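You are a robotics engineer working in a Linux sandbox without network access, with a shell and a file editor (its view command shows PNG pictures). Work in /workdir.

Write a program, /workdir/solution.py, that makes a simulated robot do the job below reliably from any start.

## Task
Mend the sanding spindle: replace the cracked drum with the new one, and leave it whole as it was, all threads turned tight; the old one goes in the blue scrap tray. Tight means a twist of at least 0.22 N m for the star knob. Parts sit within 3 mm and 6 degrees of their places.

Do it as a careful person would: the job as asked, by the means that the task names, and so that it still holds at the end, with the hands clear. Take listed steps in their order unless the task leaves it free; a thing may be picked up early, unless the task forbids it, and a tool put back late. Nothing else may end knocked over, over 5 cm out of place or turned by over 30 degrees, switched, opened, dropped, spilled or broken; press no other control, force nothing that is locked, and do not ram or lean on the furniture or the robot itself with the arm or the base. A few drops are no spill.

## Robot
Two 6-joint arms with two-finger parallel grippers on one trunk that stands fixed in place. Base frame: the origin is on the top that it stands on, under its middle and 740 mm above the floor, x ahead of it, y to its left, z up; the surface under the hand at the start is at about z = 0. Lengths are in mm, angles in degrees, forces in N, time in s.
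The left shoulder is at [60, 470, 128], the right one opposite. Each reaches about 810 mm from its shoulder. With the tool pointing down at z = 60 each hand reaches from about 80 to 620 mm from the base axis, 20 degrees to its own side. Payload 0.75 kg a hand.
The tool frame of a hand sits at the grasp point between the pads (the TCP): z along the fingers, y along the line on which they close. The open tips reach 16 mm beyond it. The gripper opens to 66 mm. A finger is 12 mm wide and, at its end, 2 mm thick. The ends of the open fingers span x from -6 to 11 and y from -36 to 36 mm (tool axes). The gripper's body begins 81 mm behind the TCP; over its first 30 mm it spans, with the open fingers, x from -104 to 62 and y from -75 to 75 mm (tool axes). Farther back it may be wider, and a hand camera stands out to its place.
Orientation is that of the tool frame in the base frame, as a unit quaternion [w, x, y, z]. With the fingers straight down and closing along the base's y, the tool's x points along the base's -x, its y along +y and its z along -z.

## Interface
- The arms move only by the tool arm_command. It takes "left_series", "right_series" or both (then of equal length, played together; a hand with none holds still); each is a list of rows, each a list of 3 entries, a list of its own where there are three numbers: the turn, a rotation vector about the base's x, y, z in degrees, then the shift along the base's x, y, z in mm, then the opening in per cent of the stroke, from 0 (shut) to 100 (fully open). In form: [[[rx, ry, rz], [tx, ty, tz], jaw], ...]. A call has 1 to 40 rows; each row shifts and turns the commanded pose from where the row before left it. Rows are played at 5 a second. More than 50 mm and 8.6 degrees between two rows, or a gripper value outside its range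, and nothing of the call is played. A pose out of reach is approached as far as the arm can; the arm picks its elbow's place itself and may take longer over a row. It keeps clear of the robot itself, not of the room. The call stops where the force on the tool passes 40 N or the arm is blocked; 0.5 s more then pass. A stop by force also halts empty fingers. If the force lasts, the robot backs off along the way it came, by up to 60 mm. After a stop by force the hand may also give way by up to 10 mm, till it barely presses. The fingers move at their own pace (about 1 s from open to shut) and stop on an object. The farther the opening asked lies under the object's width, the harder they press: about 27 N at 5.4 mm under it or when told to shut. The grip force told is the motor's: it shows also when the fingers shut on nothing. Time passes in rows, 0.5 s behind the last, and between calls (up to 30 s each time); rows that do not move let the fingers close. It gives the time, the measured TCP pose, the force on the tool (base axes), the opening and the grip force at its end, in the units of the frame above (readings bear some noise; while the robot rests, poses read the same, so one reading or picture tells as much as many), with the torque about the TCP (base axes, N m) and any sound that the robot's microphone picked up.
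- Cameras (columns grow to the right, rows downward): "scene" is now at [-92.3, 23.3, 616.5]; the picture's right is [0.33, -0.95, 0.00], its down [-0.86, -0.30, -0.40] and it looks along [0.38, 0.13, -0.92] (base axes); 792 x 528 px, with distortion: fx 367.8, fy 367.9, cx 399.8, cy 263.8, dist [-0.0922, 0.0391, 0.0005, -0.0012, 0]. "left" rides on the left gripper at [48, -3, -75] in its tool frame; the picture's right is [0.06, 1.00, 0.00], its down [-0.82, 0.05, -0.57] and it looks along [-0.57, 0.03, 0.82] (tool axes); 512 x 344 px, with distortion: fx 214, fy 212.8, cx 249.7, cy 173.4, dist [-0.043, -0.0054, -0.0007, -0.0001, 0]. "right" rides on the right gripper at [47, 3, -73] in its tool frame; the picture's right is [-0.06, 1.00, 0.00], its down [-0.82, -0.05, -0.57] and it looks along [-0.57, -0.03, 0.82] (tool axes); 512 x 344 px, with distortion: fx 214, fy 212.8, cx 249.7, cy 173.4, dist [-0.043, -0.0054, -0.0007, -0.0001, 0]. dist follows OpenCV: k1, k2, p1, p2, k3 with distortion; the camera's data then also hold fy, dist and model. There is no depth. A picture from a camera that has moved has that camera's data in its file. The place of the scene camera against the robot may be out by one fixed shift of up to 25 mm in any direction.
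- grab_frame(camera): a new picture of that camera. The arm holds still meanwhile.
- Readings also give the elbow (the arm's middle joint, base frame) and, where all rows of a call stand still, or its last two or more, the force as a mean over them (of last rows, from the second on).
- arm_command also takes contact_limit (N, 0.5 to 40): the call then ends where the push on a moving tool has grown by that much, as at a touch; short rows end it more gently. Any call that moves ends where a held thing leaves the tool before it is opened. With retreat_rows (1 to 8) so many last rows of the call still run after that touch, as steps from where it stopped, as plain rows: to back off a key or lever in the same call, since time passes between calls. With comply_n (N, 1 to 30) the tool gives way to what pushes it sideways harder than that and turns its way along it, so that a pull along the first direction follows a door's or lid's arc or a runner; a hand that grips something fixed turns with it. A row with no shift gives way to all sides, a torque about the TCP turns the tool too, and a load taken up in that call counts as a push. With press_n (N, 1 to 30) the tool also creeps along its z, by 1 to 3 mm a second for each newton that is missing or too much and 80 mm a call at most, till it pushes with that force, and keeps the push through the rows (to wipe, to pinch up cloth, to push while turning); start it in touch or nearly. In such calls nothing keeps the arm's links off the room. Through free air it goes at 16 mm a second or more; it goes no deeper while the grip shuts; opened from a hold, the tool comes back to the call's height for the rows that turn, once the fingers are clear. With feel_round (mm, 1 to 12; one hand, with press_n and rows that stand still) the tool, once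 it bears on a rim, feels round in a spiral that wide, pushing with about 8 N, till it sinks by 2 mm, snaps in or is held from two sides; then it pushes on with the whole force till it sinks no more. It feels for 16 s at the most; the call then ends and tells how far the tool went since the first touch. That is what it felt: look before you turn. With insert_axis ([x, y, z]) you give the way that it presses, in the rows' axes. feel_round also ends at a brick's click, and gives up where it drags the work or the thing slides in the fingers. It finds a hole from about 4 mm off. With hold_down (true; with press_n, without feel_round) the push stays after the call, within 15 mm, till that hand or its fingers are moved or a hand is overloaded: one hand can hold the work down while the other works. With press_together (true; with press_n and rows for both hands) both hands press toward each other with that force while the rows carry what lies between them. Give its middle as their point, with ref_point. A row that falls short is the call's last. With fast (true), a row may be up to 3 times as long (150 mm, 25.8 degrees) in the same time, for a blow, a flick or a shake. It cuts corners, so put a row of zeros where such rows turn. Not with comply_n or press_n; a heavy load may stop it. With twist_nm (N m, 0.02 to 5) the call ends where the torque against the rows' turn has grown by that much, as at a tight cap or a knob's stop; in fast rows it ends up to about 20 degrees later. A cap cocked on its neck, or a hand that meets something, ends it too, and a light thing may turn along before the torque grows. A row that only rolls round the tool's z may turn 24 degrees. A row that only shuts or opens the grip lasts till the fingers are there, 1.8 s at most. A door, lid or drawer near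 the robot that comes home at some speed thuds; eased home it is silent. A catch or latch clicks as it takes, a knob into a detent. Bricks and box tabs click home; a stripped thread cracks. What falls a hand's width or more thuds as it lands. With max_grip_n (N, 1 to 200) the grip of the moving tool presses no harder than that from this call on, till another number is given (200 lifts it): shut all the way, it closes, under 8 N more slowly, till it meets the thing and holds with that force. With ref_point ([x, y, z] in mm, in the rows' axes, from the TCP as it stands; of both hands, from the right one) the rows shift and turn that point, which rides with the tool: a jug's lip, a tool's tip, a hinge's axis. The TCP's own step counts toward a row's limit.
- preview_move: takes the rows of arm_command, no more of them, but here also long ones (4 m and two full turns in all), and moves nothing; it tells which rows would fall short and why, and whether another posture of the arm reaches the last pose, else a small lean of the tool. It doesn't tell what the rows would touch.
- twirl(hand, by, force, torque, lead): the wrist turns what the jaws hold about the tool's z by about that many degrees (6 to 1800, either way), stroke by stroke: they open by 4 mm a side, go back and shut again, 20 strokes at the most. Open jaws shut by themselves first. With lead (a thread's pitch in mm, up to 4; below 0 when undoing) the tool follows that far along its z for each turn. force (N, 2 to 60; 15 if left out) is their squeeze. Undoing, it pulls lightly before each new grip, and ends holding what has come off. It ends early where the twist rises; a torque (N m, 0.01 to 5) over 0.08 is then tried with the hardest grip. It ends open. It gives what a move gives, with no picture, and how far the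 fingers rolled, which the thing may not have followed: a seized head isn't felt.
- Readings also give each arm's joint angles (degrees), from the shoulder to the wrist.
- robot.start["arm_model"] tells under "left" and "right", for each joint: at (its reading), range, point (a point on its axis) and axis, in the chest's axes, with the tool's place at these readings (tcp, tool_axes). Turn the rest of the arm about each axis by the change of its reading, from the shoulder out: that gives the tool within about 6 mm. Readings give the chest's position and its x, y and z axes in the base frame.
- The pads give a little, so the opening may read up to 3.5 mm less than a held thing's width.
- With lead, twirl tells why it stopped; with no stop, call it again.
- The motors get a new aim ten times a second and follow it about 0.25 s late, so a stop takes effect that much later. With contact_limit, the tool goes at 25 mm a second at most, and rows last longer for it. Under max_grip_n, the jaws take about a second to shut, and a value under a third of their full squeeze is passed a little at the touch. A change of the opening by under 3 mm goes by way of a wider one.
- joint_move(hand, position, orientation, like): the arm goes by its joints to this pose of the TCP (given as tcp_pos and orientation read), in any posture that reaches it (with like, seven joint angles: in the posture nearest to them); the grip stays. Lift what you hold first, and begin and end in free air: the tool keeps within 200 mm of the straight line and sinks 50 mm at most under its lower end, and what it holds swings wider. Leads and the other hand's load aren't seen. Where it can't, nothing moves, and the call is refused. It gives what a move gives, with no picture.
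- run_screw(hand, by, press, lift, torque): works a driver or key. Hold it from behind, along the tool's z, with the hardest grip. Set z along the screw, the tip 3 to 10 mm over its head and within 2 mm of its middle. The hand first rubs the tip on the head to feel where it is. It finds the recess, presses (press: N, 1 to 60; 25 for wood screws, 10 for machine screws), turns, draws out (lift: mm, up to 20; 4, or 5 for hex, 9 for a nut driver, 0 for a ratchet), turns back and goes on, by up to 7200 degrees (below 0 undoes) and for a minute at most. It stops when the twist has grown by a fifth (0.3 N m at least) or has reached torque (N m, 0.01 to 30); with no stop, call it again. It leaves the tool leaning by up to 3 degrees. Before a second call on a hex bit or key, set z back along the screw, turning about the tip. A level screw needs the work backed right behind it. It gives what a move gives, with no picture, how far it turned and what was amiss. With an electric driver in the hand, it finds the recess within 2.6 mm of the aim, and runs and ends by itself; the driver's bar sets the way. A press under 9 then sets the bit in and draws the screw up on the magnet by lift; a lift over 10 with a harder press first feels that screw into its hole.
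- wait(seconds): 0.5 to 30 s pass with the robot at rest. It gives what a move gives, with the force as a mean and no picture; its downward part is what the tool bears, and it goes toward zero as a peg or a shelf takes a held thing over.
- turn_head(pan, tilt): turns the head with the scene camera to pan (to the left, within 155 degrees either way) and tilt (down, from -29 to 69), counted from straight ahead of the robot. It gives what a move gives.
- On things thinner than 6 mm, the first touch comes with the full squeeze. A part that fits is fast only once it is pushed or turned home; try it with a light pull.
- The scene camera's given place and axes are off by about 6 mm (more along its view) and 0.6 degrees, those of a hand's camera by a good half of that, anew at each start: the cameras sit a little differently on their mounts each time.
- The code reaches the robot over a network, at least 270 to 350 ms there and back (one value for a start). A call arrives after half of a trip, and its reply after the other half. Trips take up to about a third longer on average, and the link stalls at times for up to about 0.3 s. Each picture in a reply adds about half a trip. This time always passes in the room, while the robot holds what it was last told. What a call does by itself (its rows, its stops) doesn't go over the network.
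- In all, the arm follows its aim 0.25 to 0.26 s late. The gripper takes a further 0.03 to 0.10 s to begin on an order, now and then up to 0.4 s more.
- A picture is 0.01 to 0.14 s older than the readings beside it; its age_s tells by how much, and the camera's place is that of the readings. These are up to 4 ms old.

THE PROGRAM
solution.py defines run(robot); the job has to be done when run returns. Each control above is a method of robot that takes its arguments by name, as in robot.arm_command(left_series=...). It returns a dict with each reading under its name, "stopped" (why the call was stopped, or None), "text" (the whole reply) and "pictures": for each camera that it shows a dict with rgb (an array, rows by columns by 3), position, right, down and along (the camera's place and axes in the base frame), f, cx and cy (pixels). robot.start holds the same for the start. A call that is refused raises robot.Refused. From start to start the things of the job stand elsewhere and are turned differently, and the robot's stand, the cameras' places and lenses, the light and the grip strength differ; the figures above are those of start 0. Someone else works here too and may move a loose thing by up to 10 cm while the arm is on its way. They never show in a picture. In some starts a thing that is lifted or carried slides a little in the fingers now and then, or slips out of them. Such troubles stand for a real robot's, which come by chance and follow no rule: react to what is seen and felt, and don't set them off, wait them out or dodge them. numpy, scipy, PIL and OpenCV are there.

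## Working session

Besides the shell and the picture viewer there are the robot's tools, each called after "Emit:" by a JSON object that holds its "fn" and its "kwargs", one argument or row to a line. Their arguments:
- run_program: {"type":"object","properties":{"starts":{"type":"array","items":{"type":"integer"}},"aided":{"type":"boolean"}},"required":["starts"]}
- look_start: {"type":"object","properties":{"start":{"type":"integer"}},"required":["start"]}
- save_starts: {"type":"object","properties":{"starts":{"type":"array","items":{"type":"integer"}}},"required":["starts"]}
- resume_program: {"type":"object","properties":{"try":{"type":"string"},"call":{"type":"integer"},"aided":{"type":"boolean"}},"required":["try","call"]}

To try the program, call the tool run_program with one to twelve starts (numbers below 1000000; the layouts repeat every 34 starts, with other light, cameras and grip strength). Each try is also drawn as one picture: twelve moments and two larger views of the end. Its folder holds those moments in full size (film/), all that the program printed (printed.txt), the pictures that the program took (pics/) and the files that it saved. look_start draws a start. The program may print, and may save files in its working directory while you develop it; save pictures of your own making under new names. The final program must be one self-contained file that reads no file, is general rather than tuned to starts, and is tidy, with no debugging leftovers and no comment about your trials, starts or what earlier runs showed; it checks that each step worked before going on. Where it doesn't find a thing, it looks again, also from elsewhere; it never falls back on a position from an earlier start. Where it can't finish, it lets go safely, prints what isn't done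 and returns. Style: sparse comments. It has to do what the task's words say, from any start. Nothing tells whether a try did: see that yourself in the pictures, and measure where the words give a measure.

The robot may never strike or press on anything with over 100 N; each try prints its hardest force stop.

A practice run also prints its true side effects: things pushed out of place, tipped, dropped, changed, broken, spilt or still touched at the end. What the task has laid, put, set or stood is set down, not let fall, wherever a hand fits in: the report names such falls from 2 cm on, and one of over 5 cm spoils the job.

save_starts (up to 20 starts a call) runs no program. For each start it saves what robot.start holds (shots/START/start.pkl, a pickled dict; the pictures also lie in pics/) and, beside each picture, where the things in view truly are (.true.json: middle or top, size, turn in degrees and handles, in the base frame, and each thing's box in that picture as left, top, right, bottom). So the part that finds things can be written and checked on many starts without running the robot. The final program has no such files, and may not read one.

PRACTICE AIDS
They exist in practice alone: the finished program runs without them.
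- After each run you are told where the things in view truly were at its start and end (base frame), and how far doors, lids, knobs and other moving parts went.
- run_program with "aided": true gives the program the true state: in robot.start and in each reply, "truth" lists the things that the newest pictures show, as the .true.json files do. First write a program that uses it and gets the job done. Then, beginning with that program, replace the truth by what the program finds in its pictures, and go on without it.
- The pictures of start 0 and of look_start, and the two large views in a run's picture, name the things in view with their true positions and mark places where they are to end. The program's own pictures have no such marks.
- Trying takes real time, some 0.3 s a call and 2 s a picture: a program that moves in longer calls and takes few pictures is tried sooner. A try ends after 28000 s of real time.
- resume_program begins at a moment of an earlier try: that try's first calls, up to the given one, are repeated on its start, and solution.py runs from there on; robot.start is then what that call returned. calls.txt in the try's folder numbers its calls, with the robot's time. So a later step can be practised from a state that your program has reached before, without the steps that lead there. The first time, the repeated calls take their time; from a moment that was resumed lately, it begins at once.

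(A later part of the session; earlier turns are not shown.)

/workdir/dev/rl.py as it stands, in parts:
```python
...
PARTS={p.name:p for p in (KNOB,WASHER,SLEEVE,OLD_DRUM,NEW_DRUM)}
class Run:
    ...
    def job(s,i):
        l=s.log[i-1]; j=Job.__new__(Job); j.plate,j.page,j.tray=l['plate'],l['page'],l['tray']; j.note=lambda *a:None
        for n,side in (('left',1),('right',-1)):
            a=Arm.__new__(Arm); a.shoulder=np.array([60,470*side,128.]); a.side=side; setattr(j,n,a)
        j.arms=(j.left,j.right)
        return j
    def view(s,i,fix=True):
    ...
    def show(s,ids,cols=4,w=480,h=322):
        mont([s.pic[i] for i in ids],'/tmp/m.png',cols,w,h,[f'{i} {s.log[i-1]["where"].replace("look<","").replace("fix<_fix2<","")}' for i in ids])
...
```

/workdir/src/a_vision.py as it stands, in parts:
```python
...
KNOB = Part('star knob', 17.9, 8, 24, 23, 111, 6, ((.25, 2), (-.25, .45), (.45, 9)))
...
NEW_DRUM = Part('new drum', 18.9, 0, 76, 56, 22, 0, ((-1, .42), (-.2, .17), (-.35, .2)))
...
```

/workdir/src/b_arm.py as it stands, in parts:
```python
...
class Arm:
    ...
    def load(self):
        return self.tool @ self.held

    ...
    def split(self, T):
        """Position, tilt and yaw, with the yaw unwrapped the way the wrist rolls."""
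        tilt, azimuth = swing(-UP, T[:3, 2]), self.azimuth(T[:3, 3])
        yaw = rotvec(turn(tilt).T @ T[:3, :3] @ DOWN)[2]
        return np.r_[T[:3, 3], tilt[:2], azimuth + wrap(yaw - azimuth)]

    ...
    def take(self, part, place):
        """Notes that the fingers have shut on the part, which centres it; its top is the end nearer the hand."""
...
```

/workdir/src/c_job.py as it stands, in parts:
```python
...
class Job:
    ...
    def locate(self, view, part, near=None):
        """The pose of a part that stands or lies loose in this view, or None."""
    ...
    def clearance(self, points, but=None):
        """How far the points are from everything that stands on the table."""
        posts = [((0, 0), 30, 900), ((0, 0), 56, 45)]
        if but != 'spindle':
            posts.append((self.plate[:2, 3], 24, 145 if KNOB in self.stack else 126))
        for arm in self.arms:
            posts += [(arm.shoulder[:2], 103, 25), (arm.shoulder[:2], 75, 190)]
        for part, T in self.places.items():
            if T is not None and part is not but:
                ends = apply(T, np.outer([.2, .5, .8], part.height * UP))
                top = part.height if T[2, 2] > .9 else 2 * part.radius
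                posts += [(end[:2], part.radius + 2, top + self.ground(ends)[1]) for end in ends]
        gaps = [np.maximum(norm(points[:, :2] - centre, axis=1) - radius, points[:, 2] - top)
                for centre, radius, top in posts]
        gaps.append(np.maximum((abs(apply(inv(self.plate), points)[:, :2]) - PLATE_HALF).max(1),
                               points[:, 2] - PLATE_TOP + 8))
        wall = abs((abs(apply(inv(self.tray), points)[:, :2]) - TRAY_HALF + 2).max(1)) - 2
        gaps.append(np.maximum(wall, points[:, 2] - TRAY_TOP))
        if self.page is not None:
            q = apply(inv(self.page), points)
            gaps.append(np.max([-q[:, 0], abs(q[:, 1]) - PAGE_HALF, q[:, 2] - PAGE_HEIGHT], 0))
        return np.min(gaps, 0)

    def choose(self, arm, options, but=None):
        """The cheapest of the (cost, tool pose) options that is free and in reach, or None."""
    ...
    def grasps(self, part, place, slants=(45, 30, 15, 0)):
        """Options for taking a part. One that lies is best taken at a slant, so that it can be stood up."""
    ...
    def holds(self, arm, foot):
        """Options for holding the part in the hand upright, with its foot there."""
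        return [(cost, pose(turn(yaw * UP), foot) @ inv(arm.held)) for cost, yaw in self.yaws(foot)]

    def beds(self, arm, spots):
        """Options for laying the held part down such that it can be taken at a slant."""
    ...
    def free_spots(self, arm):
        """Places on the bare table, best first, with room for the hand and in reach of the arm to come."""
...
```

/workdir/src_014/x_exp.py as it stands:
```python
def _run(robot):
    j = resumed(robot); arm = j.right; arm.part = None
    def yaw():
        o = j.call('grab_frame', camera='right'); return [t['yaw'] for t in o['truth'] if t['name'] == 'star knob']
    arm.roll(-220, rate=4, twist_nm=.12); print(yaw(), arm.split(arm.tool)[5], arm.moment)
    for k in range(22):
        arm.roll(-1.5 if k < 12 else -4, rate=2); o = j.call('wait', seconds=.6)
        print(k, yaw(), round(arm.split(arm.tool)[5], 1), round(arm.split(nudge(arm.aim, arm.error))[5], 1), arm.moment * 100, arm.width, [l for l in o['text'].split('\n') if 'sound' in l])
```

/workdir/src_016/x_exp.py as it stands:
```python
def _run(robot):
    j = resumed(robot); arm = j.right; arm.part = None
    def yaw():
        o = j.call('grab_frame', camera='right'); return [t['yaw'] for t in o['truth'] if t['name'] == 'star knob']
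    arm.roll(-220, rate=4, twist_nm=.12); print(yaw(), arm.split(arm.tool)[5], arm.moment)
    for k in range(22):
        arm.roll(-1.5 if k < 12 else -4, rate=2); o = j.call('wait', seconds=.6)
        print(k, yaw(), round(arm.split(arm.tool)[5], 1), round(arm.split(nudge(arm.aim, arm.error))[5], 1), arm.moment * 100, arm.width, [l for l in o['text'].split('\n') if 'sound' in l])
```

```bash
cd /workdir && cat > dev/t7.py <<'EOF'
import sys,time; sys.path.insert(0,'/workdir/dev')
from rl import *
for run,part in (('017_start32',NEW_DRUM),('017_start38',NEW_DRUM),('017_start39',NEW_DRUM),('017_start42',KNOB),('017_start36',NEW_DRUM)):
    r=Run(run); i=len(r.log) if run!='017_start36' else 168
    j=r.job(i); l=r.log[i-1]; j.stack=[PARTS[n] for n in l['stack']]; j.places={PARTS[n]:T for n,T in l['places'].items()}
    for a in j.arms: a.can_pass=lambda *g:True; a.route=lambda T:[T]
    if run=='017_start36':
        j.note=print; t=time.time(); j.locate(r.view(i),part); print(time.time()-t); continue
    if j.places[part] is None: j.places[part]=j.locate(r.view(r.grabs[-1]),part)
    for a in (j.right,j.left):
        T=j.choose(a,j.grasps(part,j.places[part]),part); print(run,None if T is None else a.split(T))
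        if T is not None and part is not KNOB:
            a.width=37; a.read=T; a.error=np.zeros(6); a.take(part,j.places.pop(part)); sp=j.free_spots(a); t=time.time()
            U=next((T for T in (j.choose(a,j.holds(a,s)) for s in sp) if T is not None),None); print('  stand',None if U is None else a.split(U),time.time()-t)
            U=next((T for T in (j.choose(a,o) for o in j.beds(a,sp)) if T is not None),None); print('  lay',None if U is None else (a.split(U),(U@a.held)[:3,2:].T),time.time()-t); break
EOF
python3 dev/t7.py 2>&1 | cut -c1-200
```

```text
017_start32 None
017_start32 None
017_start38 None
017_start38 None
017_start39 [ 132.0 -281.9   21.6   12.8   -7.8   58.5]
  stand None 0.5370635986328125
  lay (array([ 155.9, -247.4,   21.7,   -7.5,   13.0,  210.0]), array([[   0.9,    0.5,    0.0],
       [ 115.1, -271.0,   18.9]])) 0.5650067329406738
017_start42 [  96.6 -352.7   15.6  -22.6    8.2   70.0]
017_start42 None
locate new drum [ -29.0 -273.7    0.4] [0.0 0.0 1.0] 0.88213205 0.4305555555555556
locate new drum [ -36.2 -291.7   16.9] [ 0.6  0.8 -0.0] 0.8282216 0.9444444444444444
0.5319259166717529
```

```bash
cd /workdir && sed -i 's/posts.append((self.plate\[:2, 3\], 24, 145 if KNOB in self.stack else 126))/posts.append((self.plate[:2, 3], 24 if self.stack else 15, 145 if KNOB in self.stack else 126))/' src/c_job.py && python3 dev/t7.py 2>&1 | cut -c1-200 | head -6; ./build.sh src/x_exp.py
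```

```text
017_start32 None
017_start32 None
017_start38 [127.9 -64.9  41.3  44.5   6.5  98.3]
  stand [  68.1 -179.3   59.9   -7.8   44.4   10.0] 0.06203627586364746
  lay (array([  82.9, -169.1,   23.0,  -22.5,   38.9,  210.0]), array([[   0.9,    0.5,    0.0],
       [  31.1, -199.0,   18.9]])) 0.09440469741821289
1350 solution.py
```

Emit:
{"fn": "run_program", "kwargs": {
  "starts": [43,44,45,46,47,48,49,50,51,52,53,54],
  "aided": true
}}

```text
start 43: the program ran to its end; ended at 932 s after 463 calls; force stops 0; side effects: none; picture: runs/018_start43/film.png
truly, at the start (base frame, mm): new drum middle [158.0, -164.0, 38.0], turned 88.0 degrees; sanding sleeve middle [180.0, -20.0, 61.0], turned -90.0 degrees; clamp washer middle [180.0, -20.0, 105.0], turned -90.0 degrees; star knob middle [180.0, -20.0, 123.0], turned -90.0 degrees; blue scrap tray top [120.0, 250.0, 4.0], turned -90.0 degrees; leaflet middle [414.0, -5.0, 133.0], turned -87.0 degrees; scrap tray middle [120.0, 250.0, 18.0], turned -90.0 degrees
truly, at the end (base frame, mm): sanding sleeve middle [180.0, -20.0, 61.0], turned -168.0 degrees; clamp washer middle [180.0, -20.0, 104.0], turned -96.0 degrees; star knob middle [180.0, -20.0, 123.0], turned -80.0 degrees; cracked drum middle [114.0, 248.0, 42.0], turned -99.0 degrees; blue scrap tray top [120.0, 251.0, 4.0], turned -90.0 degrees; scrap tray middle [120.0, 251.0, 18.0], turned -90.0 degrees; leaflet middle [414.0, -5.0, 133.0], turned -87.0 degrees
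Setback: the sanding sleeve slipped out of the fingers.
Setback: the new drum slipped out of the fingers.
Setback: the clamp washer slipped out of the fingers.
Setback: the clamp washer slipped out of the fingers.
Done: new drum fitted, cracked drum in the tray, star knob tightened to 0.45 N m.

start 44: the program ran to its end; ended at 933 s after 451 calls; force stops 0; side effects: none; picture: runs/018_start44/film.png
truly, at the start (base frame, mm): new drum middle [163.0, -209.0, 38.0], turned 152.0 degrees; sanding sleeve middle [180.0, -20.0, 61.0], turned -90.0 degrees; clamp washer middle [180.0, -20.0, 105.0], turned -90.0 degrees; star knob middle [180.0, -20.0, 123.0], turned -90.0 degrees; blue scrap tray top [120.0, 250.0, 4.0], turned -90.0 degrees; leaflet middle [405.0, -79.0, 133.0], turned -93.0 degrees; scrap tray middle [120.0, 250.0, 18.0], turned -90.0 degrees
truly, at the end (base frame, mm): sanding sleeve middle [180.0, -20.0, 61.0], turned -89.0 degrees; clamp washer middle [180.0, -20.0, 104.0], turned 148.0 degrees; star knob middle [180.0, -20.0, 123.0], turned -135.0 degrees; cracked drum middle [117.0, 249.0, 42.0], turned -101.0 degrees; blue scrap tray top [120.0, 250.0, 4.0], turned -90.0 degrees; scrap tray middle [120.0, 250.0, 18.0], turned -90.0 degrees; leaflet middle [405.0, -79.0, 133.0], turned -93.0 degrees
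Setback: the new drum slipped out of the fingers.
Setback: the clamp washer slipped out of the fingers.
Done: new drum fitted, cracked drum in the tray, star knob tightened to 0.51 N m.

start 45: the program ran to its end; ended at 819 s after 395 calls; force stops 0; side effects: none; picture: runs/018_start45/film.png
truly, at the start (base frame, mm): new drum middle [279.0, -10.0, 38.0], turned 132.0 degrees; sanding sleeve middle [180.0, -20.0, 61.0], turned -90.0 degrees; clamp washer middle [180.0, -20.0, 105.0], turned -90.0 degrees; star knob middle [180.0, -20.0, 123.0], turned -90.0 degrees; blue scrap tray top [120.0, 250.0, 4.0], turned -90.0 degrees; leaflet middle [424.0, -4.0, 133.0], turned -91.0 degrees; scrap tray middle [120.0, 250.0, 18.0], turned -90.0 degrees
truly, at the end (base frame, mm): sanding sleeve middle [180.0, -20.0, 61.0], turned -89.0 degrees; clamp washer middle [180.0, -20.0, 104.0], turned -112.0 degrees; star knob middle [180.0, -20.0, 123.0], turned -101.0 degrees; cracked drum middle [117.0, 249.0, 42.0], turned -101.0 degrees; blue scrap tray top [120.0, 250.0, 4.0], turned -90.0 degrees; scrap tray middle [120.0, 250.0, 18.0], turned -90.0 degrees; leaflet middle [424.0, -4.0, 133.0], turned -91.0 degrees
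Setback: the clamp washer slipped out of the fingers.
Setback: the sanding sleeve slipped out of the fingers.
Done: new drum fitted, cracked drum in the tray, star knob tightened to 0.47 N m.

start 46: the program ran to its end; ended at 575 s after 316 calls; force stops 0; side effects: ss drum old is still touched; picture: runs/018_start46/film.png
truly, at the start (base frame, mm): new drum middle [40.0, -108.0, 38.0], turned -50.0 degrees; sanding sleeve middle [180.0, -70.0, 61.0], turned -90.0 degrees; clamp washer middle [180.0, -70.0, 105.0], turned -90.0 degrees; star knob middle [180.0, -70.0, 123.0], turned -90.0 degrees; blue scrap tray top [120.0, 200.0, 4.0], turned -90.0 degrees; leaflet middle [368.0, -71.0, 133.0], turned -96.0 degrees; scrap tray middle [120.0, 200.0, 18.0], turned -90.0 degrees
truly, at the end (base frame, mm): new drum middle [40.0, -108.0, 38.0], turned -50.0 degrees; sanding sleeve middle [228.0, -336.0, 39.0], turned 11.0 degrees; clamp washer middle [39.0, -204.0, 7.0], turned -40.0 degrees; star knob middle [169.0, -239.0, 12.0], turned -178.0 degrees; cracked drum middle [258.0, 216.0, 113.0], turned 125.0 degrees; blue scrap tray top [118.0, 198.0, 4.0], turned -89.0 degrees; scrap tray middle [118.0, 198.0, 18.0], turned -89.0 degrees; leaflet middle [368.0, -71.0, 133.0], turned -96.0 degrees
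Setback: the cracked drum found no ground.
Setback: the cracked drum found no ground.
Setback: the cracked drum found no ground.
Setback: the cracked drum found no ground.
Setback: the cracked drum found no ground.
Setback: the cracked drum found no ground.
Setback: the cracked drum found no ground.
Setback: the cracked drum found no ground.
Setback: the cracked drum found no ground.
Setback: the cracked drum found no ground.
Setback: the cracked drum found no ground.
Setback: the cracked drum found no ground.
Setback: the cracked drum found no ground.
Stopped, as too many steps failed. Not done: the cracked drum is not in the tray; the new drum is not in its place; the sanding sleeve is not in its place; the clamp washer is not in its place; the star knob is not in its place; the star knob is not tightened.

start 47: the program ran to its end; ended at 545 s after 322 calls; force stops 1, the hardest at 42 N; side effects: ss drum is still touched; picture: runs/018_start47/film.png
truly, at the start (base frame, mm): new drum middle [140.0, -350.0, 38.0], turned 51.0 degrees; sanding sleeve middle [180.0, -20.0, 61.0], turned -90.0 degrees; clamp washer middle [180.0, -20.0, 105.0], turned -90.0 degrees; star knob middle [180.0, -20.0, 123.0], turned -90.0 degrees; blue scrap tray top [120.0, 250.0, 4.0], turned -90.0 degrees; leaflet middle [353.0, -96.0, 133.0], turned -94.0 degrees; scrap tray middle [120.0, 250.0, 18.0], turned -90.0 degrees
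truly, at the end (base frame, mm): new drum middle [69.0, -256.0, 160.0], turned -39.0 degrees; sanding sleeve middle [171.0, -265.0, 39.0], turned 3.0 degrees; clamp washer middle [41.0, -153.0, 7.0], turned -70.0 degrees; star knob middle [125.0, -180.0, 12.0], turned -180.0 degrees; cracked drum middle [120.0, 252.0, 42.0], turned -91.0 degrees; blue scrap tray top [120.0, 250.0, 4.0], turned -90.0 degrees; scrap tray middle [120.0, 250.0, 18.0], turned -90.0 degrees; leaflet middle [353.0, -96.0, 133.0], turned -94.0 degrees
Setback: the new drum slipped out of the fingers.
Setback: the new drum found no ground.
Setback: the new drum found no ground.
Setback: the new drum found no ground.
Setback: the new drum found no ground.
Setback: the new drum found no ground.
Setback: the new drum found no ground.
Setback: the new drum found no ground.
Setback: the new drum found no ground.
Setback: the new drum found no ground.
Setback: the new drum found no ground.
Setback: the new drum found no ground.
Setback: the new drum found no ground.
Stopped, as too many steps failed. Not done: the new drum is not in its place; the sanding sleeve is not in its place; the clamp washer is not in its place; the star knob is not in its place; the star knob is not tightened.

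start 48: the program ran to its end; ended at 422 s after 209 calls; force stops 0; side effects: none; picture: runs/018_start48/film.png
truly, at the start (base frame, mm): new drum middle [239.0, -167.0, 38.0], turned -31.0 degrees; sanding sleeve middle [180.0, -20.0, 61.0], turned -90.0 degrees; clamp washer middle [180.0, -20.0, 105.0], turned -90.0 degrees; star knob middle [180.0, -20.0, 123.0], turned -90.0 degrees; blue scrap tray top [120.0, 250.0, 4.0], turned -90.0 degrees; leaflet middle [398.0, -52.0, 133.0], turned -95.0 degrees; scrap tray middle [120.0, 250.0, 18.0], turned -90.0 degrees
truly, at the end (base frame, mm): new drum middle [301.0, -346.0, 19.0], turned -159.0 degrees; sanding sleeve middle [199.0, -259.0, 39.0], turned 9.0 degrees; clamp washer middle [58.0, -185.0, 7.0], turned -40.0 degrees; star knob middle [156.0, -184.0, 12.0], turned 152.0 degrees; cracked drum middle [119.0, 252.0, 42.0], turned -137.0 degrees; blue scrap tray top [120.0, 250.0, 4.0], turned -90.0 degrees; scrap tray middle [120.0, 250.0, 18.0], turned -90.0 degrees; leaflet middle [398.0, -52.0, 133.0], turned -95.0 degrees
Setback: the cracked drum slipped out of the fingers.
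Setback: the left arm was held up on its way.
Setback: the left arm was held up on its way.
Setback: the left arm was held up on its way.
Setback: the left arm was held up on its way.
Setback: the left arm was held up on its way.
Setback: the left arm was held up on its way.
Setback: the left arm was held up on its way.
Setback: the left arm was held up on its way.
Setback: the left arm was held up on its way.
Setback: the left arm was held up on its way.
Setback: the left arm was held up on its way.
Setback: the new drum slipped out of the fingers.
Stopped, as too many steps failed. Not done: the new drum is not in its place; the sanding sleeve is not in its place; the clamp washer is not in its place; the star knob is not in its place; the star knob is not tightened.

start 49: the program ran to its end; ended at 771 s after 381 calls; force stops 0; side effects: none; picture: runs/018_start49/film.png
truly, at the start (base frame, mm): new drum middle [223.0, -206.0, 38.0], turned 116.0 degrees; sanding sleeve middle [180.0, -20.0, 61.0], turned -90.0 degrees; clamp washer middle [180.0, -20.0, 105.0], turned -90.0 degrees; star knob middle [180.0, -20.0, 123.0], turned -90.0 degrees; blue scrap tray top [120.0, 250.0, 4.0], turned -90.0 degrees; leaflet middle [376.0, -54.0, 133.0], turned -91.0 degrees; scrap tray middle [120.0, 250.0, 18.0], turned -90.0 degrees
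truly, at the end (base frame, mm): new drum middle [180.0, -20.0, 60.0], turned 32.0 degrees; sanding sleeve middle [180.0, -21.0, 61.0], turned -89.0 degrees; clamp washer middle [180.0, -20.0, 104.0], turned -142.0 degrees; star knob middle [180.0, -20.0, 123.0], turned -152.0 degrees; cracked drum middle [118.0, 248.0, 42.0], turned -98.0 degrees; blue scrap tray top [120.0, 251.0, 4.0], turned -90.0 degrees; scrap tray middle [120.0, 251.0, 18.0], turned -90.0 degrees; leaflet middle [376.0, -54.0, 133.0], turned -91.0 degrees
Setback: the new drum slipped out of the fingers.
Setback: the clamp washer slipped out of the fingers.
Done: new drum fitted, cracked drum in the tray, star knob tightened to 0.43 N m.

start 50: the program ran to its end; ended at 473 s after 239 calls; force stops 0; side effects: ss sleeve on the floor; picture: runs/018_start50/film.png
truly, at the start (base frame, mm): new drum middle [23.0, -139.0, 38.0], turned -120.0 degrees; sanding sleeve middle [180.0, -20.0, 61.0], turned -90.0 degrees; clamp washer middle [180.0, -20.0, 105.0], turned -90.0 degrees; star knob middle [180.0, -20.0, 123.0], turned -90.0 degrees; blue scrap tray top [120.0, 250.0, 4.0], turned -90.0 degrees; leaflet middle [391.0, 88.0, 133.0], turned -89.0 degrees; scrap tray middle [120.0, 250.0, 18.0], turned -90.0 degrees
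truly, at the end (base frame, mm): new drum middle [180.0, -20.0, 60.0], turned -58.0 degrees; clamp washer middle [209.0, -193.0, 7.0], turned 64.0 degrees; star knob middle [125.0, -177.0, 12.0], turned -178.0 degrees; cracked drum middle [119.0, 251.0, 42.0], turned -105.0 degrees; blue scrap tray top [120.0, 251.0, 4.0], turned -90.0 degrees; scrap tray middle [120.0, 251.0, 18.0], turned -90.0 degrees; leaflet middle [391.0, 88.0, 133.0], turned -89.0 degrees
Setback: the sanding sleeve slipped out of the fingers.
Stopped, as the sanding sleeve was not found. Not done: the sanding sleeve is not in its place; the clamp washer is not in its place; the star knob is not in its place; the star knob is not tightened.

start 51: the program ran to its end; ended at 479 s after 232 calls; force stops 0; side effects: none; picture: runs/018_start51/film.png
truly, at the start (base frame, mm): new drum middle [153.0, -160.0, 38.0], turned -142.0 degrees; sanding sleeve middle [180.0, -20.0, 61.0], turned -90.0 degrees; clamp washer middle [180.0, -20.0, 105.0], turned -90.0 degrees; star knob middle [180.0, -20.0, 123.0], turned -90.0 degrees; blue scrap tray top [120.0, 250.0, 4.0], turned -90.0 degrees; leaflet middle [365.0, -70.0, 133.0], turned -88.0 degrees; scrap tray middle [120.0, 250.0, 18.0], turned -90.0 degrees
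truly, at the end (base frame, mm): new drum middle [98.0, -312.0, 19.0], turned 150.0 degrees; sanding sleeve middle [94.0, -250.0, 39.0], turned -19.0 degrees; clamp washer middle [185.0, -236.0, 7.0], turned 3.0 degrees; star knob middle [60.0, -177.0, 12.0], turned 163.0 degrees; cracked drum middle [114.0, 249.0, 42.0], turned -98.0 degrees; blue scrap tray top [120.0, 251.0, 4.0], turned -90.0 degrees; scrap tray middle [120.0, 251.0, 18.0], turned -90.0 degrees; leaflet middle [365.0, -70.0, 133.0], turned -88.0 degrees
Setback: the cracked drum slipped out of the fingers.
Setback: the new drum slipped out of the fingers.
Stopped, as the new drum was not found. Not done: the new drum is not in its place; the sanding sleeve is not in its place; the clamp washer is not in its place; the star knob is not in its place; the star knob is not tightened.

start 52: the program ran to its end; ended at 471 s after 221 calls; force stops 0; side effects: ss drum on the floor; picture: runs/018_start52/film.png
truly, at the start (base frame, mm): new drum middle [-8.0, -305.0, 38.0], turned -179.0 degrees; sanding sleeve middle [180.0, -70.0, 61.0], turned -90.0 degrees; clamp washer middle [180.0, -70.0, 105.0], turned -90.0 degrees; star knob middle [180.0, -70.0, 123.0], turned -90.0 degrees; blue scrap tray top [120.0, 200.0, 4.0], turned -90.0 degrees; door lever middle [572.0, 712.0, 281.0], turned to -0.0 degrees (shut 0.0, open 40.0)
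truly, at the end (base frame, mm): sanding sleeve middle [35.0, -168.0, 39.0], turned -60.0 degrees; clamp washer middle [130.0, -105.0, 26.0], turned -99.0 degrees; star knob middle [179.0, -237.0, 12.0], turned -166.0 degrees; cracked drum middle [117.0, 200.0, 42.0], turned -140.0 degrees; blue scrap tray top [120.0, 200.0, 4.0], turned -90.0 degrees; scrap tray middle [120.0, 200.0, 18.0], turned -90.0 degrees; leaflet middle [385.0, 19.0, 133.0], turned -85.0 degrees
truly, parts that move: door lever turns from 0 (shut) to 40 (open) degrees: -0 at the start, -0 to -0 on the way, -0 at the end
Setback: the clamp washer slipped out of the fingers.
Setback: the new drum slipped out of the fingers.
Setback: the new drum is no longer where it was.
Stopped, as the new drum was not found. Not done: the new drum is not in its place; the sanding sleeve is not in its place; the clamp washer is not in its place; the star knob is not in its place; the star knob is not tightened.

start 53: the program ran to its end; ended at 870 s after 423 calls; force stops 0; side effects: none; picture: runs/018_start53/film.png
truly, at the start (base frame, mm): new drum middle [74.0, -289.0, 38.0], turned 173.0 degrees; sanding sleeve middle [180.0, -20.0, 61.0], turned -90.0 degrees; clamp washer middle [180.0, -20.0, 105.0], turned -90.0 degrees; star knob middle [180.0, -20.0, 123.0], turned -90.0 degrees; blue scrap tray top [120.0, 250.0, 4.0], turned -90.0 degrees; leaflet middle [378.0, 59.0, 133.0], turned -80.0 degrees; scrap tray middle [120.0, 250.0, 18.0], turned -90.0 degrees
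truly, at the end (base frame, mm): sanding sleeve middle [180.0, -21.0, 61.0], turned -89.0 degrees; clamp washer middle [180.0, -20.0, 104.0], turned -94.0 degrees; star knob middle [180.0, -20.0, 123.0], turned -100.0 degrees; cracked drum middle [113.0, 248.0, 42.0], turned -95.0 degrees; scrap tray middle [120.0, 251.0, 18.0], turned -90.0 degrees; leaflet middle [378.0, 59.0, 133.0], turned -80.0 degrees
Setback: the cracked drum slipped out of the fingers.
Setback: the new drum slipped out of the fingers.
Setback: the fingers did not get down to the new drum.
Done: new drum fitted, cracked drum in the tray, star knob tightened to 0.50 N m.

start 54: the program ran to its end; ended at 411 s after 199 calls; force stops 0; side effects: none; picture: runs/018_start54/film.png
truly, at the start (base frame, mm): new drum middle [119.0, -314.0, 38.0], turned 18.0 degrees; sanding sleeve middle [180.0, -70.0, 61.0], turned -90.0 degrees; clamp washer middle [180.0, -70.0, 105.0], turned -90.0 degrees; star knob middle [180.0, -70.0, 123.0], turned -90.0 degrees; blue scrap tray top [120.0, 200.0, 4.0], turned -90.0 degrees; leaflet middle [385.0, -121.0, 133.0], turned -89.0 degrees; door lever middle [572.0, 712.0, 281.0], turned to -0.0 degrees (shut 0.0, open 40.0)
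truly, at the end (base frame, mm): new drum middle [102.0, -329.0, 19.0], turned -20.0 degrees; sanding sleeve middle [216.0, -254.0, 39.0], turned 11.0 degrees; clamp washer middle [37.0, -169.0, 7.0], turned -60.0 degrees; star knob middle [133.0, -227.0, 12.0], turned -44.0 degrees; cracked drum middle [112.0, 197.0, 42.0], turned -138.0 degrees; blue scrap tray top [120.0, 200.0, 4.0], turned -90.0 degrees; scrap tray middle [120.0, 200.0, 18.0], turned -90.0 degrees; leaflet middle [385.0, -121.0, 133.0], turned -89.0 degrees
truly, parts that move: door lever turns from 0 (shut) to 40 (open) degrees: -0 at the start, -0 to -0 on the way, -0 at the end
Setback: the new drum slipped out of the fingers.
Stopped, as the new drum was not found. Not done: the new drum is not in its place; the sanding sleeve is not in its place; the clamp washer is not in its place; the star knob is not in its place; the star knob is not tightened.
```

```bash
cd /workdir && head -1 runs/018_start46/trace.txt; grep -n -m1 "SETBACK" runs/018_start46/trace.txt; n=$(grep -n -m1 "SETBACK" runs/018_start46/trace.txt | cut -d: -f1); sed -n "$((n-24)),$((n+22))p" runs/018_start46/trace.txt | grep -v "locate\|can_pass" | cut -c1-210
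```

```text
PLAN {'new drum': 1, 'sanding sleeve': 2}
166:        SETBACK the cracked drum found no ground
129 lower<take_off t268 l [  2.4   2.2 120.4 -11.9   9.7  50.1] F[ 1.4 -8.1  2.6] M[ 2.9 -0.6 -0.6] w66.0 contact_limit=6 
130 lower<take_off t270 l [  2.7   2.9 104.2 -12.3   9.4  50.3] F[ 1.6 -7.0  3.3] M[ 2.2  1.3 -0.3] w66.0 contact_limit=6 
131 lower<take_off t271 l [  3.1   2.1  91.2 -12.1   9.5  50.0] F[ 0.9 -2.1  4.0] M[ 2.8 -0.4 -0.5] w66.0 contact_limit=6 
132 lower<take_off t273 l [  2.8   3.3  76.5 -11.7   9.4  50.0] F[-0.5  1.4  2.3] M[ 1.0 -0.2 -0.7] w66.0 contact_limit=6 
133 grip<close_on<take_off t275 l [ -0.0   3.4  75.5 -11.4   9.6  49.9] F[-2.0  9.8  1.5] M[-3.3 -1.4  0.2] w37.1  
134 shift<rise<take_off t278 l [  2.1   2.2 202.8 -10.8   9.6  50.0] F[-6.3 19.5 -8.2] M[-1.7 -1.6  0.2] w37.1  
135 fix<inspect |cracked 180,-68,187,1,-83  fix [-2.5  4.0 -0.0 -1.9 -0.5  7.9]
        inspect cracked drum [-0.4  1.3  0.0 -1.0 -0.0 -1.1] 1.87 1.80 1.65 0.89
136 scene<view_tray<scrap 
137 scene<view_tray<scrap |cracked 180,-69,187,1,-83 
139 move<travel<set_down t286 l [-58.4 270.2 119.4   4.7  14.1 -19.9] F[0.4 0.0 3.2] M[ 2.3 -0.4 -0.5] w37.1  
140 fix<inspect<set_down |cracked 115,194,100,1,-149  nofix
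        inspect cracked drum [-0.1  0.4  0.0  0.1 -0.0 -0.5] 1.97 1.94 1.77 0.94
141 move<set_down<scrap t288 l [-57.8 269.5 104.1   4.6  14.2 -19.9] F[ 0.1 -0.9  3.4] M[ 2.9  0.2 -0.7] w37.1  
142 lower<set_down<scrap t289 l [-59.5 269.0  91.9   4.6  13.0 -19.8] F[ 1.2 -0.2  3.4] M[ 1.9  2.0 -0.2] w37.1  
143 lower<set_down<scrap t291 l [-58.2 269.0  72.9   4.7  12.4 -19.7] F[ 1.0 -0.6  4.4] M[2.3 1.6 0.2] w37.1 contact_limit=6 
144 lower<set_down<scrap t293 l [-58.3 268.3  62.0   4.5  12.1 -19.6] F[ 0.3 -3.5 -1.5] M[-3.2 -2.0 -0.2] w37.1 contact_limit=6 stopped in row 4 (left hand): TOUCH
145 lower<set_down<scrap t294 l [-59.4 270.5  62.5   5.1  12.3 -19.8] F[ 0.8  0.9 -1.5] M[-2.7 -0.3  0.6] w37.1 seconds=0.8 
146 lower<set_down<scrap t296 l [-59.2 269.0  62.1   4.8  12.2 -19.9] F[ 0.2  2.0 17.2] M[ 2.2  1.3 -0.4] w37.1  
147 lower<set_down<scrap t297 l [-58.3 265.8  47.3   3.9  11.9 -20.3] F[ 0.9  0.8 20.9] M[ 2.2  1.5 -0.7] w37.4 contact_limit=6 
148 lower<set_down<scrap t299 l [-58.9 265.4  35.3   4.3  12.2 -20.2] F[ 2.3 -0.4 21.7] M[ 2.2  1.2 -0.9] w37.1 contact_limit=6 
149 shift<rise<set_down t301 l [-62.0 273.8 103.9   7.2  13.1 -20.0] F[-0.2 -1.6 -7.0] M[-2.5 -0.1  0.1] w37.1  
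150 shift<rise<set_down t303 l [-61.9 273.1 121.8   7.2  13.1 -19.9] F[ 0.2 -1.6 -7.5] M[-2.9  0.1  0.3] w37.1  
        SETBACK the cracked drum found no ground
151 fix<inspect |cracked 111,197,130,3,-147  nofix
        inspect cracked drum [ 0.2 -3.3  0.0  1.3  0.2 -7.4] 1.26 1.32 0.98 0.63
152 move<travel<withdraw t307 l [ 17.3 396.4 292.5  -0.1  -0.2  -0.2] F[ 0.3 -1.1 -6.1] M[-2.6 -1.2 -0.3] w37.1  
153 scene<view_tray<scrap 
154 scene<view_tray<scrap |cracked 188,321,297,14,-129 
156 move<travel<set_down t312 l [-56.0 263.5 120.7   4.5  14.8 -19.6] F[ 1.1 -0.7  3.3] M[ 2.5 -0.6 -0.7] w37.1  
157 fix<inspect<set_down |cracked 117,188,128,3,-147  nofix
        inspect cracked drum [ 0.9 -1.2  0.0  0.2  0.6  1.3] 1.50 1.44 1.33 0.72
158 move<set_down<scrap t315 l [-57.8 263.2 103.6   4.5  15.8 -19.9] F[ 1.1 -0.6  3.9] M[ 2.7 -0.1 -0.8] w37.1  
159 lower<set_down<scrap t316 l [-57.5 266.2  90.3   5.2  16.8 -20.2] F[ 0.3 -0.5  2.6] M[ 1.8 -0.6 -0.8] w37.1  
160 lower<set_down<scrap t318 l [-57.8 266.2  73.1   5.2  16.9 -20.0] F[ 0.3 -1.6  3.5] M[ 2.8  0.3 -0.5] w37.1 contact_limit=6 
161 lower<set_down<scrap t320 l [-57.1 265.2  55.6   5.4  16.9 -19.7] F[ 0.8 -1.1  3.8] M[2.7 1.2 0.2] w37.1 contact_limit=6 
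162 lower<set_down<scrap t321 l [-57.0 266.4  38.9   5.5  16.8 -19.9] F[0.2 0.4 4.2] M[ 2.2  0.4 -0.5] w37.1 contact_limit=6 
163 shift<rise<set_down t324 l [-59.4 269.2 117.4   6.9  17.5 -19.8] F[ 0.4 -1.4 -7.8] M[-2.7 -0.3  0.9] w37.1  
        SETBACK the cracked drum found no ground
164 fix<inspect |cracked 115,193,126,6,-147  nofix
        inspect cracked drum [-0.1 -0.1  0.0  0.1 -0.1 -0.1] 1.47 1.43 1.27 0.70
165 move<travel<withdraw t328 l [ 20.6 397.9 293.5  -0.4  -0.2  -0.8] F[ 0.7 -0.6 -7.3] M[-2.2 -1.0 -0.2] w37.1  
166 scene<view_tray<scrap 
167 scene<view_tray<scrap |cracked 192,323,298,14,-130 
```

```bash
cd /workdir && n=$(grep -n -m1 "SETBACK the left" runs/018_start48/trace.txt | cut -d: -f1); sed -n "$((n-16)),$((n+5))p" runs/018_start48/trace.txt | grep -v "locate [sc][tla]" | cut -c1-250; echo; n=$(grep -n -m1 "no ground" runs/018_start47/trace.txt | cut -d: -f1); sed -n "$((n-24)),$((n+1))p" runs/018_start47/trace.txt | grep -v "locate [sc][tlar]" | cut -c1-200
```

```text
168 can_pass<choose<set_down left hand would fall short: row 17 (row 17: joint 5 at its end (1 is at the shoulder); short by 9.0 mm and 5.0 degrees; another posture of the arm reaches the last pose)
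169 can_pass<choose<set_down left hand would fall short: row 18 (row 18: joint 5 at its end (1 is at the shoulder); short by 8.0 mm and 4.0 degrees; another posture of the arm reaches the last pose)
170 can_pass<choose<set_down every row is in reach
171 move<travel<set_down t351 l [ -70.3  258.2  101.6   54.5  -19.5 -110.3] F[-0.7 -2.3  3.2] M[ 2.8 -1.0 -0.3] w36.5  
172 fix<inspect<set_down |cracked 115,246,97,177,-136  nofix
        inspect cracked drum [-0.1  0.1  0.0 -0.3 -0.1 -0.2] 1.74 1.68 1.54 0.83
173 move<set_down<scrap t353 l [ -70.3  258.2   86.0   54.4  -19.4 -110.3] F[ 0.1 -2.3  3.1] M[ 3.2 -1.1  0.0] w36.5  
174 lower<set_down<scrap t355 l [ -69.5  261.5   72.5   55.5  -19.9 -110.4] F[-0.4 -2.0  3.3] M[3.2 0.6 1.1] w36.5  
175 lower<set_down<scrap t356 l [ -67.7  262.4   54.5   56.0  -19.9 -110.3] F[-0.6 -2.9  2.0] M[2.7 0.8 1.3] w36.5 contact_limit=6 
176 lower<set_down<scrap t358 l [ -67.7  263.3   46.7   56.3  -20.3 -110.2] F[-0.3 -1.3  0.1] M[-3.6  0.7  0.4] w36.5 contact_limit=6 stopped in row 4 (left hand): TOUCH
177 lower<set_down<scrap t360 l [ -66.8  263.9   47.1   56.4  -20.2 -110.0] F[1.1 1.4 0.7] M[-2.9  0.1 -0.9] w36.5 seconds=0.8 
178 grip<release<set_down t361 l [ -66.8  264.1   47.2   56.6  -20.3 -110.1] F[1.0 0.4 0.0] M[-2.7  0.9 -0.2] w65.6  
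179 shift<rise<set_down t364 l [ -67.1  266.5  126.8   58.1  -20.1 -110.2] F[ 0.3  0.7 -6.7] M[-2.8  1.4 -0.1] w65.6  
180 fix<set_down<scrap |cracked 119,252,42,180,-137  nofix
        locate cracked drum [107.3 256.1  -2.0] [-0.0 -0.0  1.0] 0.83 0.64
181 move<travel<withdraw t366 l [ -67.8  267.9  189.1   59.6  -19.6 -110.3] F[-0.3  0.8 -6.9] M[-2.1  1.1 -0.3] w65.6  left hand out of reach, approached as far as the arm can: row 3 (row 3: joint 5 at its end (1 is at the shoulder); short by 6.0 mm 
        SETBACK the left arm was held up on its way
182 move<travel<withdraw t367 l [ -67.0  268.1  190.4   59.5  -19.6 -110.3] F[-0.7 -1.4 -5.7] M[-3.1  1.6  0.3] w65.6  left hand out of reach, approached as far as the arm can: row 1 (row 1: joint 5 at its end (1 is at the shoulder); short by 11.0 mm
        SETBACK the left arm was held up on its way
183 move<travel<withdraw t368 l [ -67.0  268.0  190.5   59.5  -19.7 -110.3] F[ 0.6 -1.0 -6.2] M[-2.6  1.6  0.0] w65.6  left hand out of reach, approached as far as the arm can: row 1 (row 1: joint 5 at its end (1 is at the shoulder); short by 9.0 mm 
        SETBACK the left arm was held up on its way
184 move<travel<withdraw t369 l [ -66.9  268.0  190.7   59.4  -19.6 -110.2] F[-0.1 -2.3 -5.5] M[-2.6  1.3 -0.1] w65.6  left hand out of reach, approached as far as the arm can: row 1 (row 1: joint 5 at its end (1 is at the shoulder); short by 9.0 mm 

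        locate new drum [ 280.8 -510.4    2.2] [0.0 0.0 1.0] 0.63 0.31
        locate new drum [ 293.3 -523.5   15.6] [-0.7  0.7  0.0] 0.91 1.00
184 move<pick t357 r [  81.3 -481.6   70.9   33.4   29.4  132.0] F[-2.9  1.7  0.7] M[-1.1 -1.3 -0.4] w65.7  
185 lower<pick t358 r [  82.5 -482.4   60.1   33.4   29.5  131.8] F[ 2.4 -1.2  4.3] M[ 2.2  2.2 -0.2] w65.7  
186 lower<pick t360 r [  81.0 -482.0   42.8   33.5   29.7  131.5] F[ 1.6 -0.7  4.5] M[1.5 2.0 0.5] w65.7 contact_limit=6 
187 lower<pick t361 r [  80.5 -481.5   24.3   33.7   30.1  131.7] F[ 1.3 -1.7  4.6] M[0.8 2.6 1.1] w65.7 contact_limit=6 
188 lower<pick t362 r [  80.3 -481.4   20.4   33.7   30.1  131.7] F[ 2.9 -1.0  7.4] M[0.3 3.2 1.1] w65.7 contact_limit=6 
189 grip<close_on<pick t364 r [  80.1 -481.8   19.3   33.6   30.0  131.5] F[ 2.2 -1.0  4.3] M[-2.0 -1.2  0.4] w36.3  
190 shift<rise<pick t366 r [  75.2 -479.2   50.9   34.5   31.3  131.2] F[-0.7 -0.1 -7.9] M[-0.6 -2.1 -1.1] w36.3  
191 fix<inspect |new dru 267,-490,51,88,41  nofix
        inspect new drum [ 2.3 -3.8  0.0  4.9  1.6 -3.2] 1.39 1.12 0.97 0.66
192 can_pass<choose<set_down every row is in reach
193 move<travel<set_down t373 r [-105.7 -232.2  100.4  -22.9  -43.6  149.3] F[-1.3  1.5  3.2] M[-1.2 -1.8 -0.2] w36.3  
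194 fix<inspect<set_down |new dru 75,-270,77,175,40  nofix
        inspect new drum [ 0.7 -0.5  0.0  0.4  0.6 -0.3] 1.79 1.74 1.59 0.85
195 move<set_down<park t375 r [-106.3 -231.2   83.6  -22.9  -43.7  148.8] F[0.5 1.1 2.4] M[-2.1 -1.2 -1.1] w36.3  
196 lower<set_down<park t376 r [-107.7 -229.4   70.3  -23.0  -43.9  148.3] F[-0.6  0.9  3.7] M[-2.1 -1.2 -1.7] w36.3  
197 lower<set_down<park t378 r [-108.0 -230.6   59.8  -23.2  -44.5  148.4] F[-0.1 -1.2 -0.6] M[ 1.7  2.1 -0.1] w36.3 contact_limit=6 stopped in row 4 (right hand): TOUCH
198 lower<set_down<park t380 r [-108.0 -230.6   59.9  -23.2  -44.5  148.5] F[-1.0  1.6 -1.6] M[ 0.3 -0.5 -0.5] w36.3 seconds=0.8 
199 lower<set_down<park t381 r [-108.8 -232.0   58.5  -23.2  -44.5  148.5] F[-7.3 -4.7 30.2] M[-2.8 -1.6 -2.9] w36.3  
200 lower<set_down<park t383 r [-108.9 -231.4   42.5  -23.1  -44.2  148.8] F[-6.4 -7.5 32.4] M[-3.2 -1.2 -3.2] w36.6 contact_limit=6 
201 lower<set_down<park t384 r [-109.3 -231.2   29.7  -23.3  -44.0  148.9] F[ 1.3 -2.5  2.1] M[5.0 7.6 1.2] w36.3 contact_limit=6 stops so far: 1, the hardest at 42 N stopped in row 4 (right hand): th
202 lower<set_down<park t386 r [-109.3 -231.2   29.8  -23.5  -44.1  148.9] F[ 0.9 -1.5  1.5] M[2.6 3.9 1.8] w36.3 seconds=0.8 stops so far: 1, the hardest at 42 N
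203 shift<rise<set_down t388 r [-108.5 -233.7  109.5  -24.4  -44.6  148.9] F[ 1.0  0.2 -7.6] M[2.1 1.1 1.3] w36.3  stops so far: 1, the hardest at 42 N
        SETBACK the new drum found no ground
204 fix<inspect |new dru 73,-270,117,179,41  nofix
```

```bash
cd /workdir && python3 - <<'EOF'
import pickle,glob,collections,numpy as np
np.set_printoptions(precision=1,suppress=True,linewidth=200)
R=collections.defaultdict(list)
for f in sorted(glob.glob('runs/01[4-8]_start*/log.pkl')):
    if 'start46' in f or 'start47' in f: continue
    L=pickle.load(open(f,'rb'))
    for i,l in enumerate(L):
        if l['name']=='arm_command' and l['where'].startswith('lower') and not l['o']['stopped']:
            n=[k for k in l['k'] if 'series' in k][0].split('_')[0]
            j=max(k for k in range(i) if n+'_tcp_pos' in L[k]['o'])
            dz=L[j]['o'][n+'_tcp_pos'][2]-l['o'][n+'_tcp_pos'][2]; F=l['o'][n+'_contact_force'][2]
            cmd=-sum(r[1][2] for r in l['k'][n+'_series'])
            R[(l['where'].split('<')[1],'lim' if 'contact_limit' in l['k'] else 'blind','moved' if dz>2.5 else 'stuck')].append((F,dz,cmd))
for k in sorted(R):
    a=np.array(R[k]); print(k,len(a),'F',np.percentile(a[:,0],[0,10,50,90,98,100]),'cmd',np.percentile(a[:,2],[0,50,100]))
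EOF
for s in 51 54; do echo == $s; awk '/SETBACK the new drum slipped/{f=1} f' runs/018_start$s/trace.txt | grep "locate new\|fix<\|scene" | grep -A1 "^[0-9]" | cut -c1-110 | grep "locate new" ; done
```

```text
('pick', 'blind', 'moved') 199 F [2.1 3.8 4.7 5.5 6.1 6.6] cmd [13. 13. 13.]
('pick', 'blind', 'stuck') 1 F [4.4 4.4 4.4 4.4 4.4 4.4] cmd [13. 13. 13.]
('pick', 'lim', 'moved') 454 F [1.1 3.8 4.7 5.5 6.  6.3] cmd [ 2.2 18.  18. ]
('pick', 'lim', 'stuck') 27 F [1.8 2.  3.4 4.7 5.5 5.6] cmd [ 1.3 12.5 13.5]
('put_on', 'blind', 'moved') 256 F [ 0.3  2.5  3.8  7.4 11.7 14.7] cmd [ 8. 13. 13.]
('put_on', 'blind', 'stuck') 30 F [ 0.8  3.9 10.1 15.5 17.9 19.7] cmd [ 6.1 12.  13. ]
('put_on', 'lim', 'moved') 470 F [-1.2  2.4  4.1  5.6  7.1  9.7] cmd [18. 18. 18.]
('set_down', 'blind', 'moved') 194 F [0.7 3.2 4.1 5.  5.3 5.8] cmd [13. 13. 13.]
('set_down', 'blind', 'stuck') 3 F [15.4 15.7 16.8 17.4 17.6 17.6] cmd [6.3 6.7 7. ]
('set_down', 'lim', 'moved') 196 F [1.3 3.4 4.3 5.2 5.7 7. ] cmd [18. 18. 18.]
('take_off', 'blind', 'moved') 163 F [0.2 2.6 3.4 4.3 4.9 5.3] cmd [13. 13. 13.]
('take_off', 'blind', 'stuck') 1 F [3.9 3.9 3.9 3.9 3.9 3.9] cmd [8.8 8.8 8.8]
('take_off', 'lim', 'moved') 498 F [-1.3  2.7  4.1  4.9  5.3  5.8] cmd [ 1.3 18.  18. ]
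('take_off', 'lim', 'stuck') 9 F [2.1 3.3 4.1 4.8 5.6 5.8] cmd [1.2 1.7 6.6]
== 51
        locate new drum [ 439.5 -451.1   19.2] [0.8 0.7 0.0] 0.60 0.46
        locate new drum [457.7 258.3  19.4] [-0.8  0.6  0.0] 0.66 0.44
        locate new drum [470.6 415.4  19.1] [-0.8  0.6  0.0] 0.66 0.33
        locate new drum [534.0 542.2  20.1] [-0.7  0.7  0.0] 0.62 0.43
== 54
        locate new drum [  92.1 -364.1   19.0] [0.3 0.9 0.0] 0.62 0.60
        locate new drum [ 428.8 -466.0   19.6] [ 0.8  0.7 -0.0] 0.61 0.47
        locate new drum [ 220.0 -254.7   -0.0] [ 0.0 -0.0  1.0] 0.71 0.21
        locate new drum [465.7 260.1  20.5] [-0.8  0.6  0.0] 0.62 0.46
        locate new drum [116.7 197.8   3.9] [-0.0 -0.0  1.0] 0.65 0.54
```

```bash
cd /workdir && python3 - <<'EOF' 2>/dev/null
import sys; sys.path.insert(0,'/workdir/dev')
from rl import *
r=Run('018_start54'); g=[i for i in r.grabs if 'search' in r.log[i-1]['where']]
r.show(g[1:9],4,380,255)
EOF
```

```text
(no output)
```

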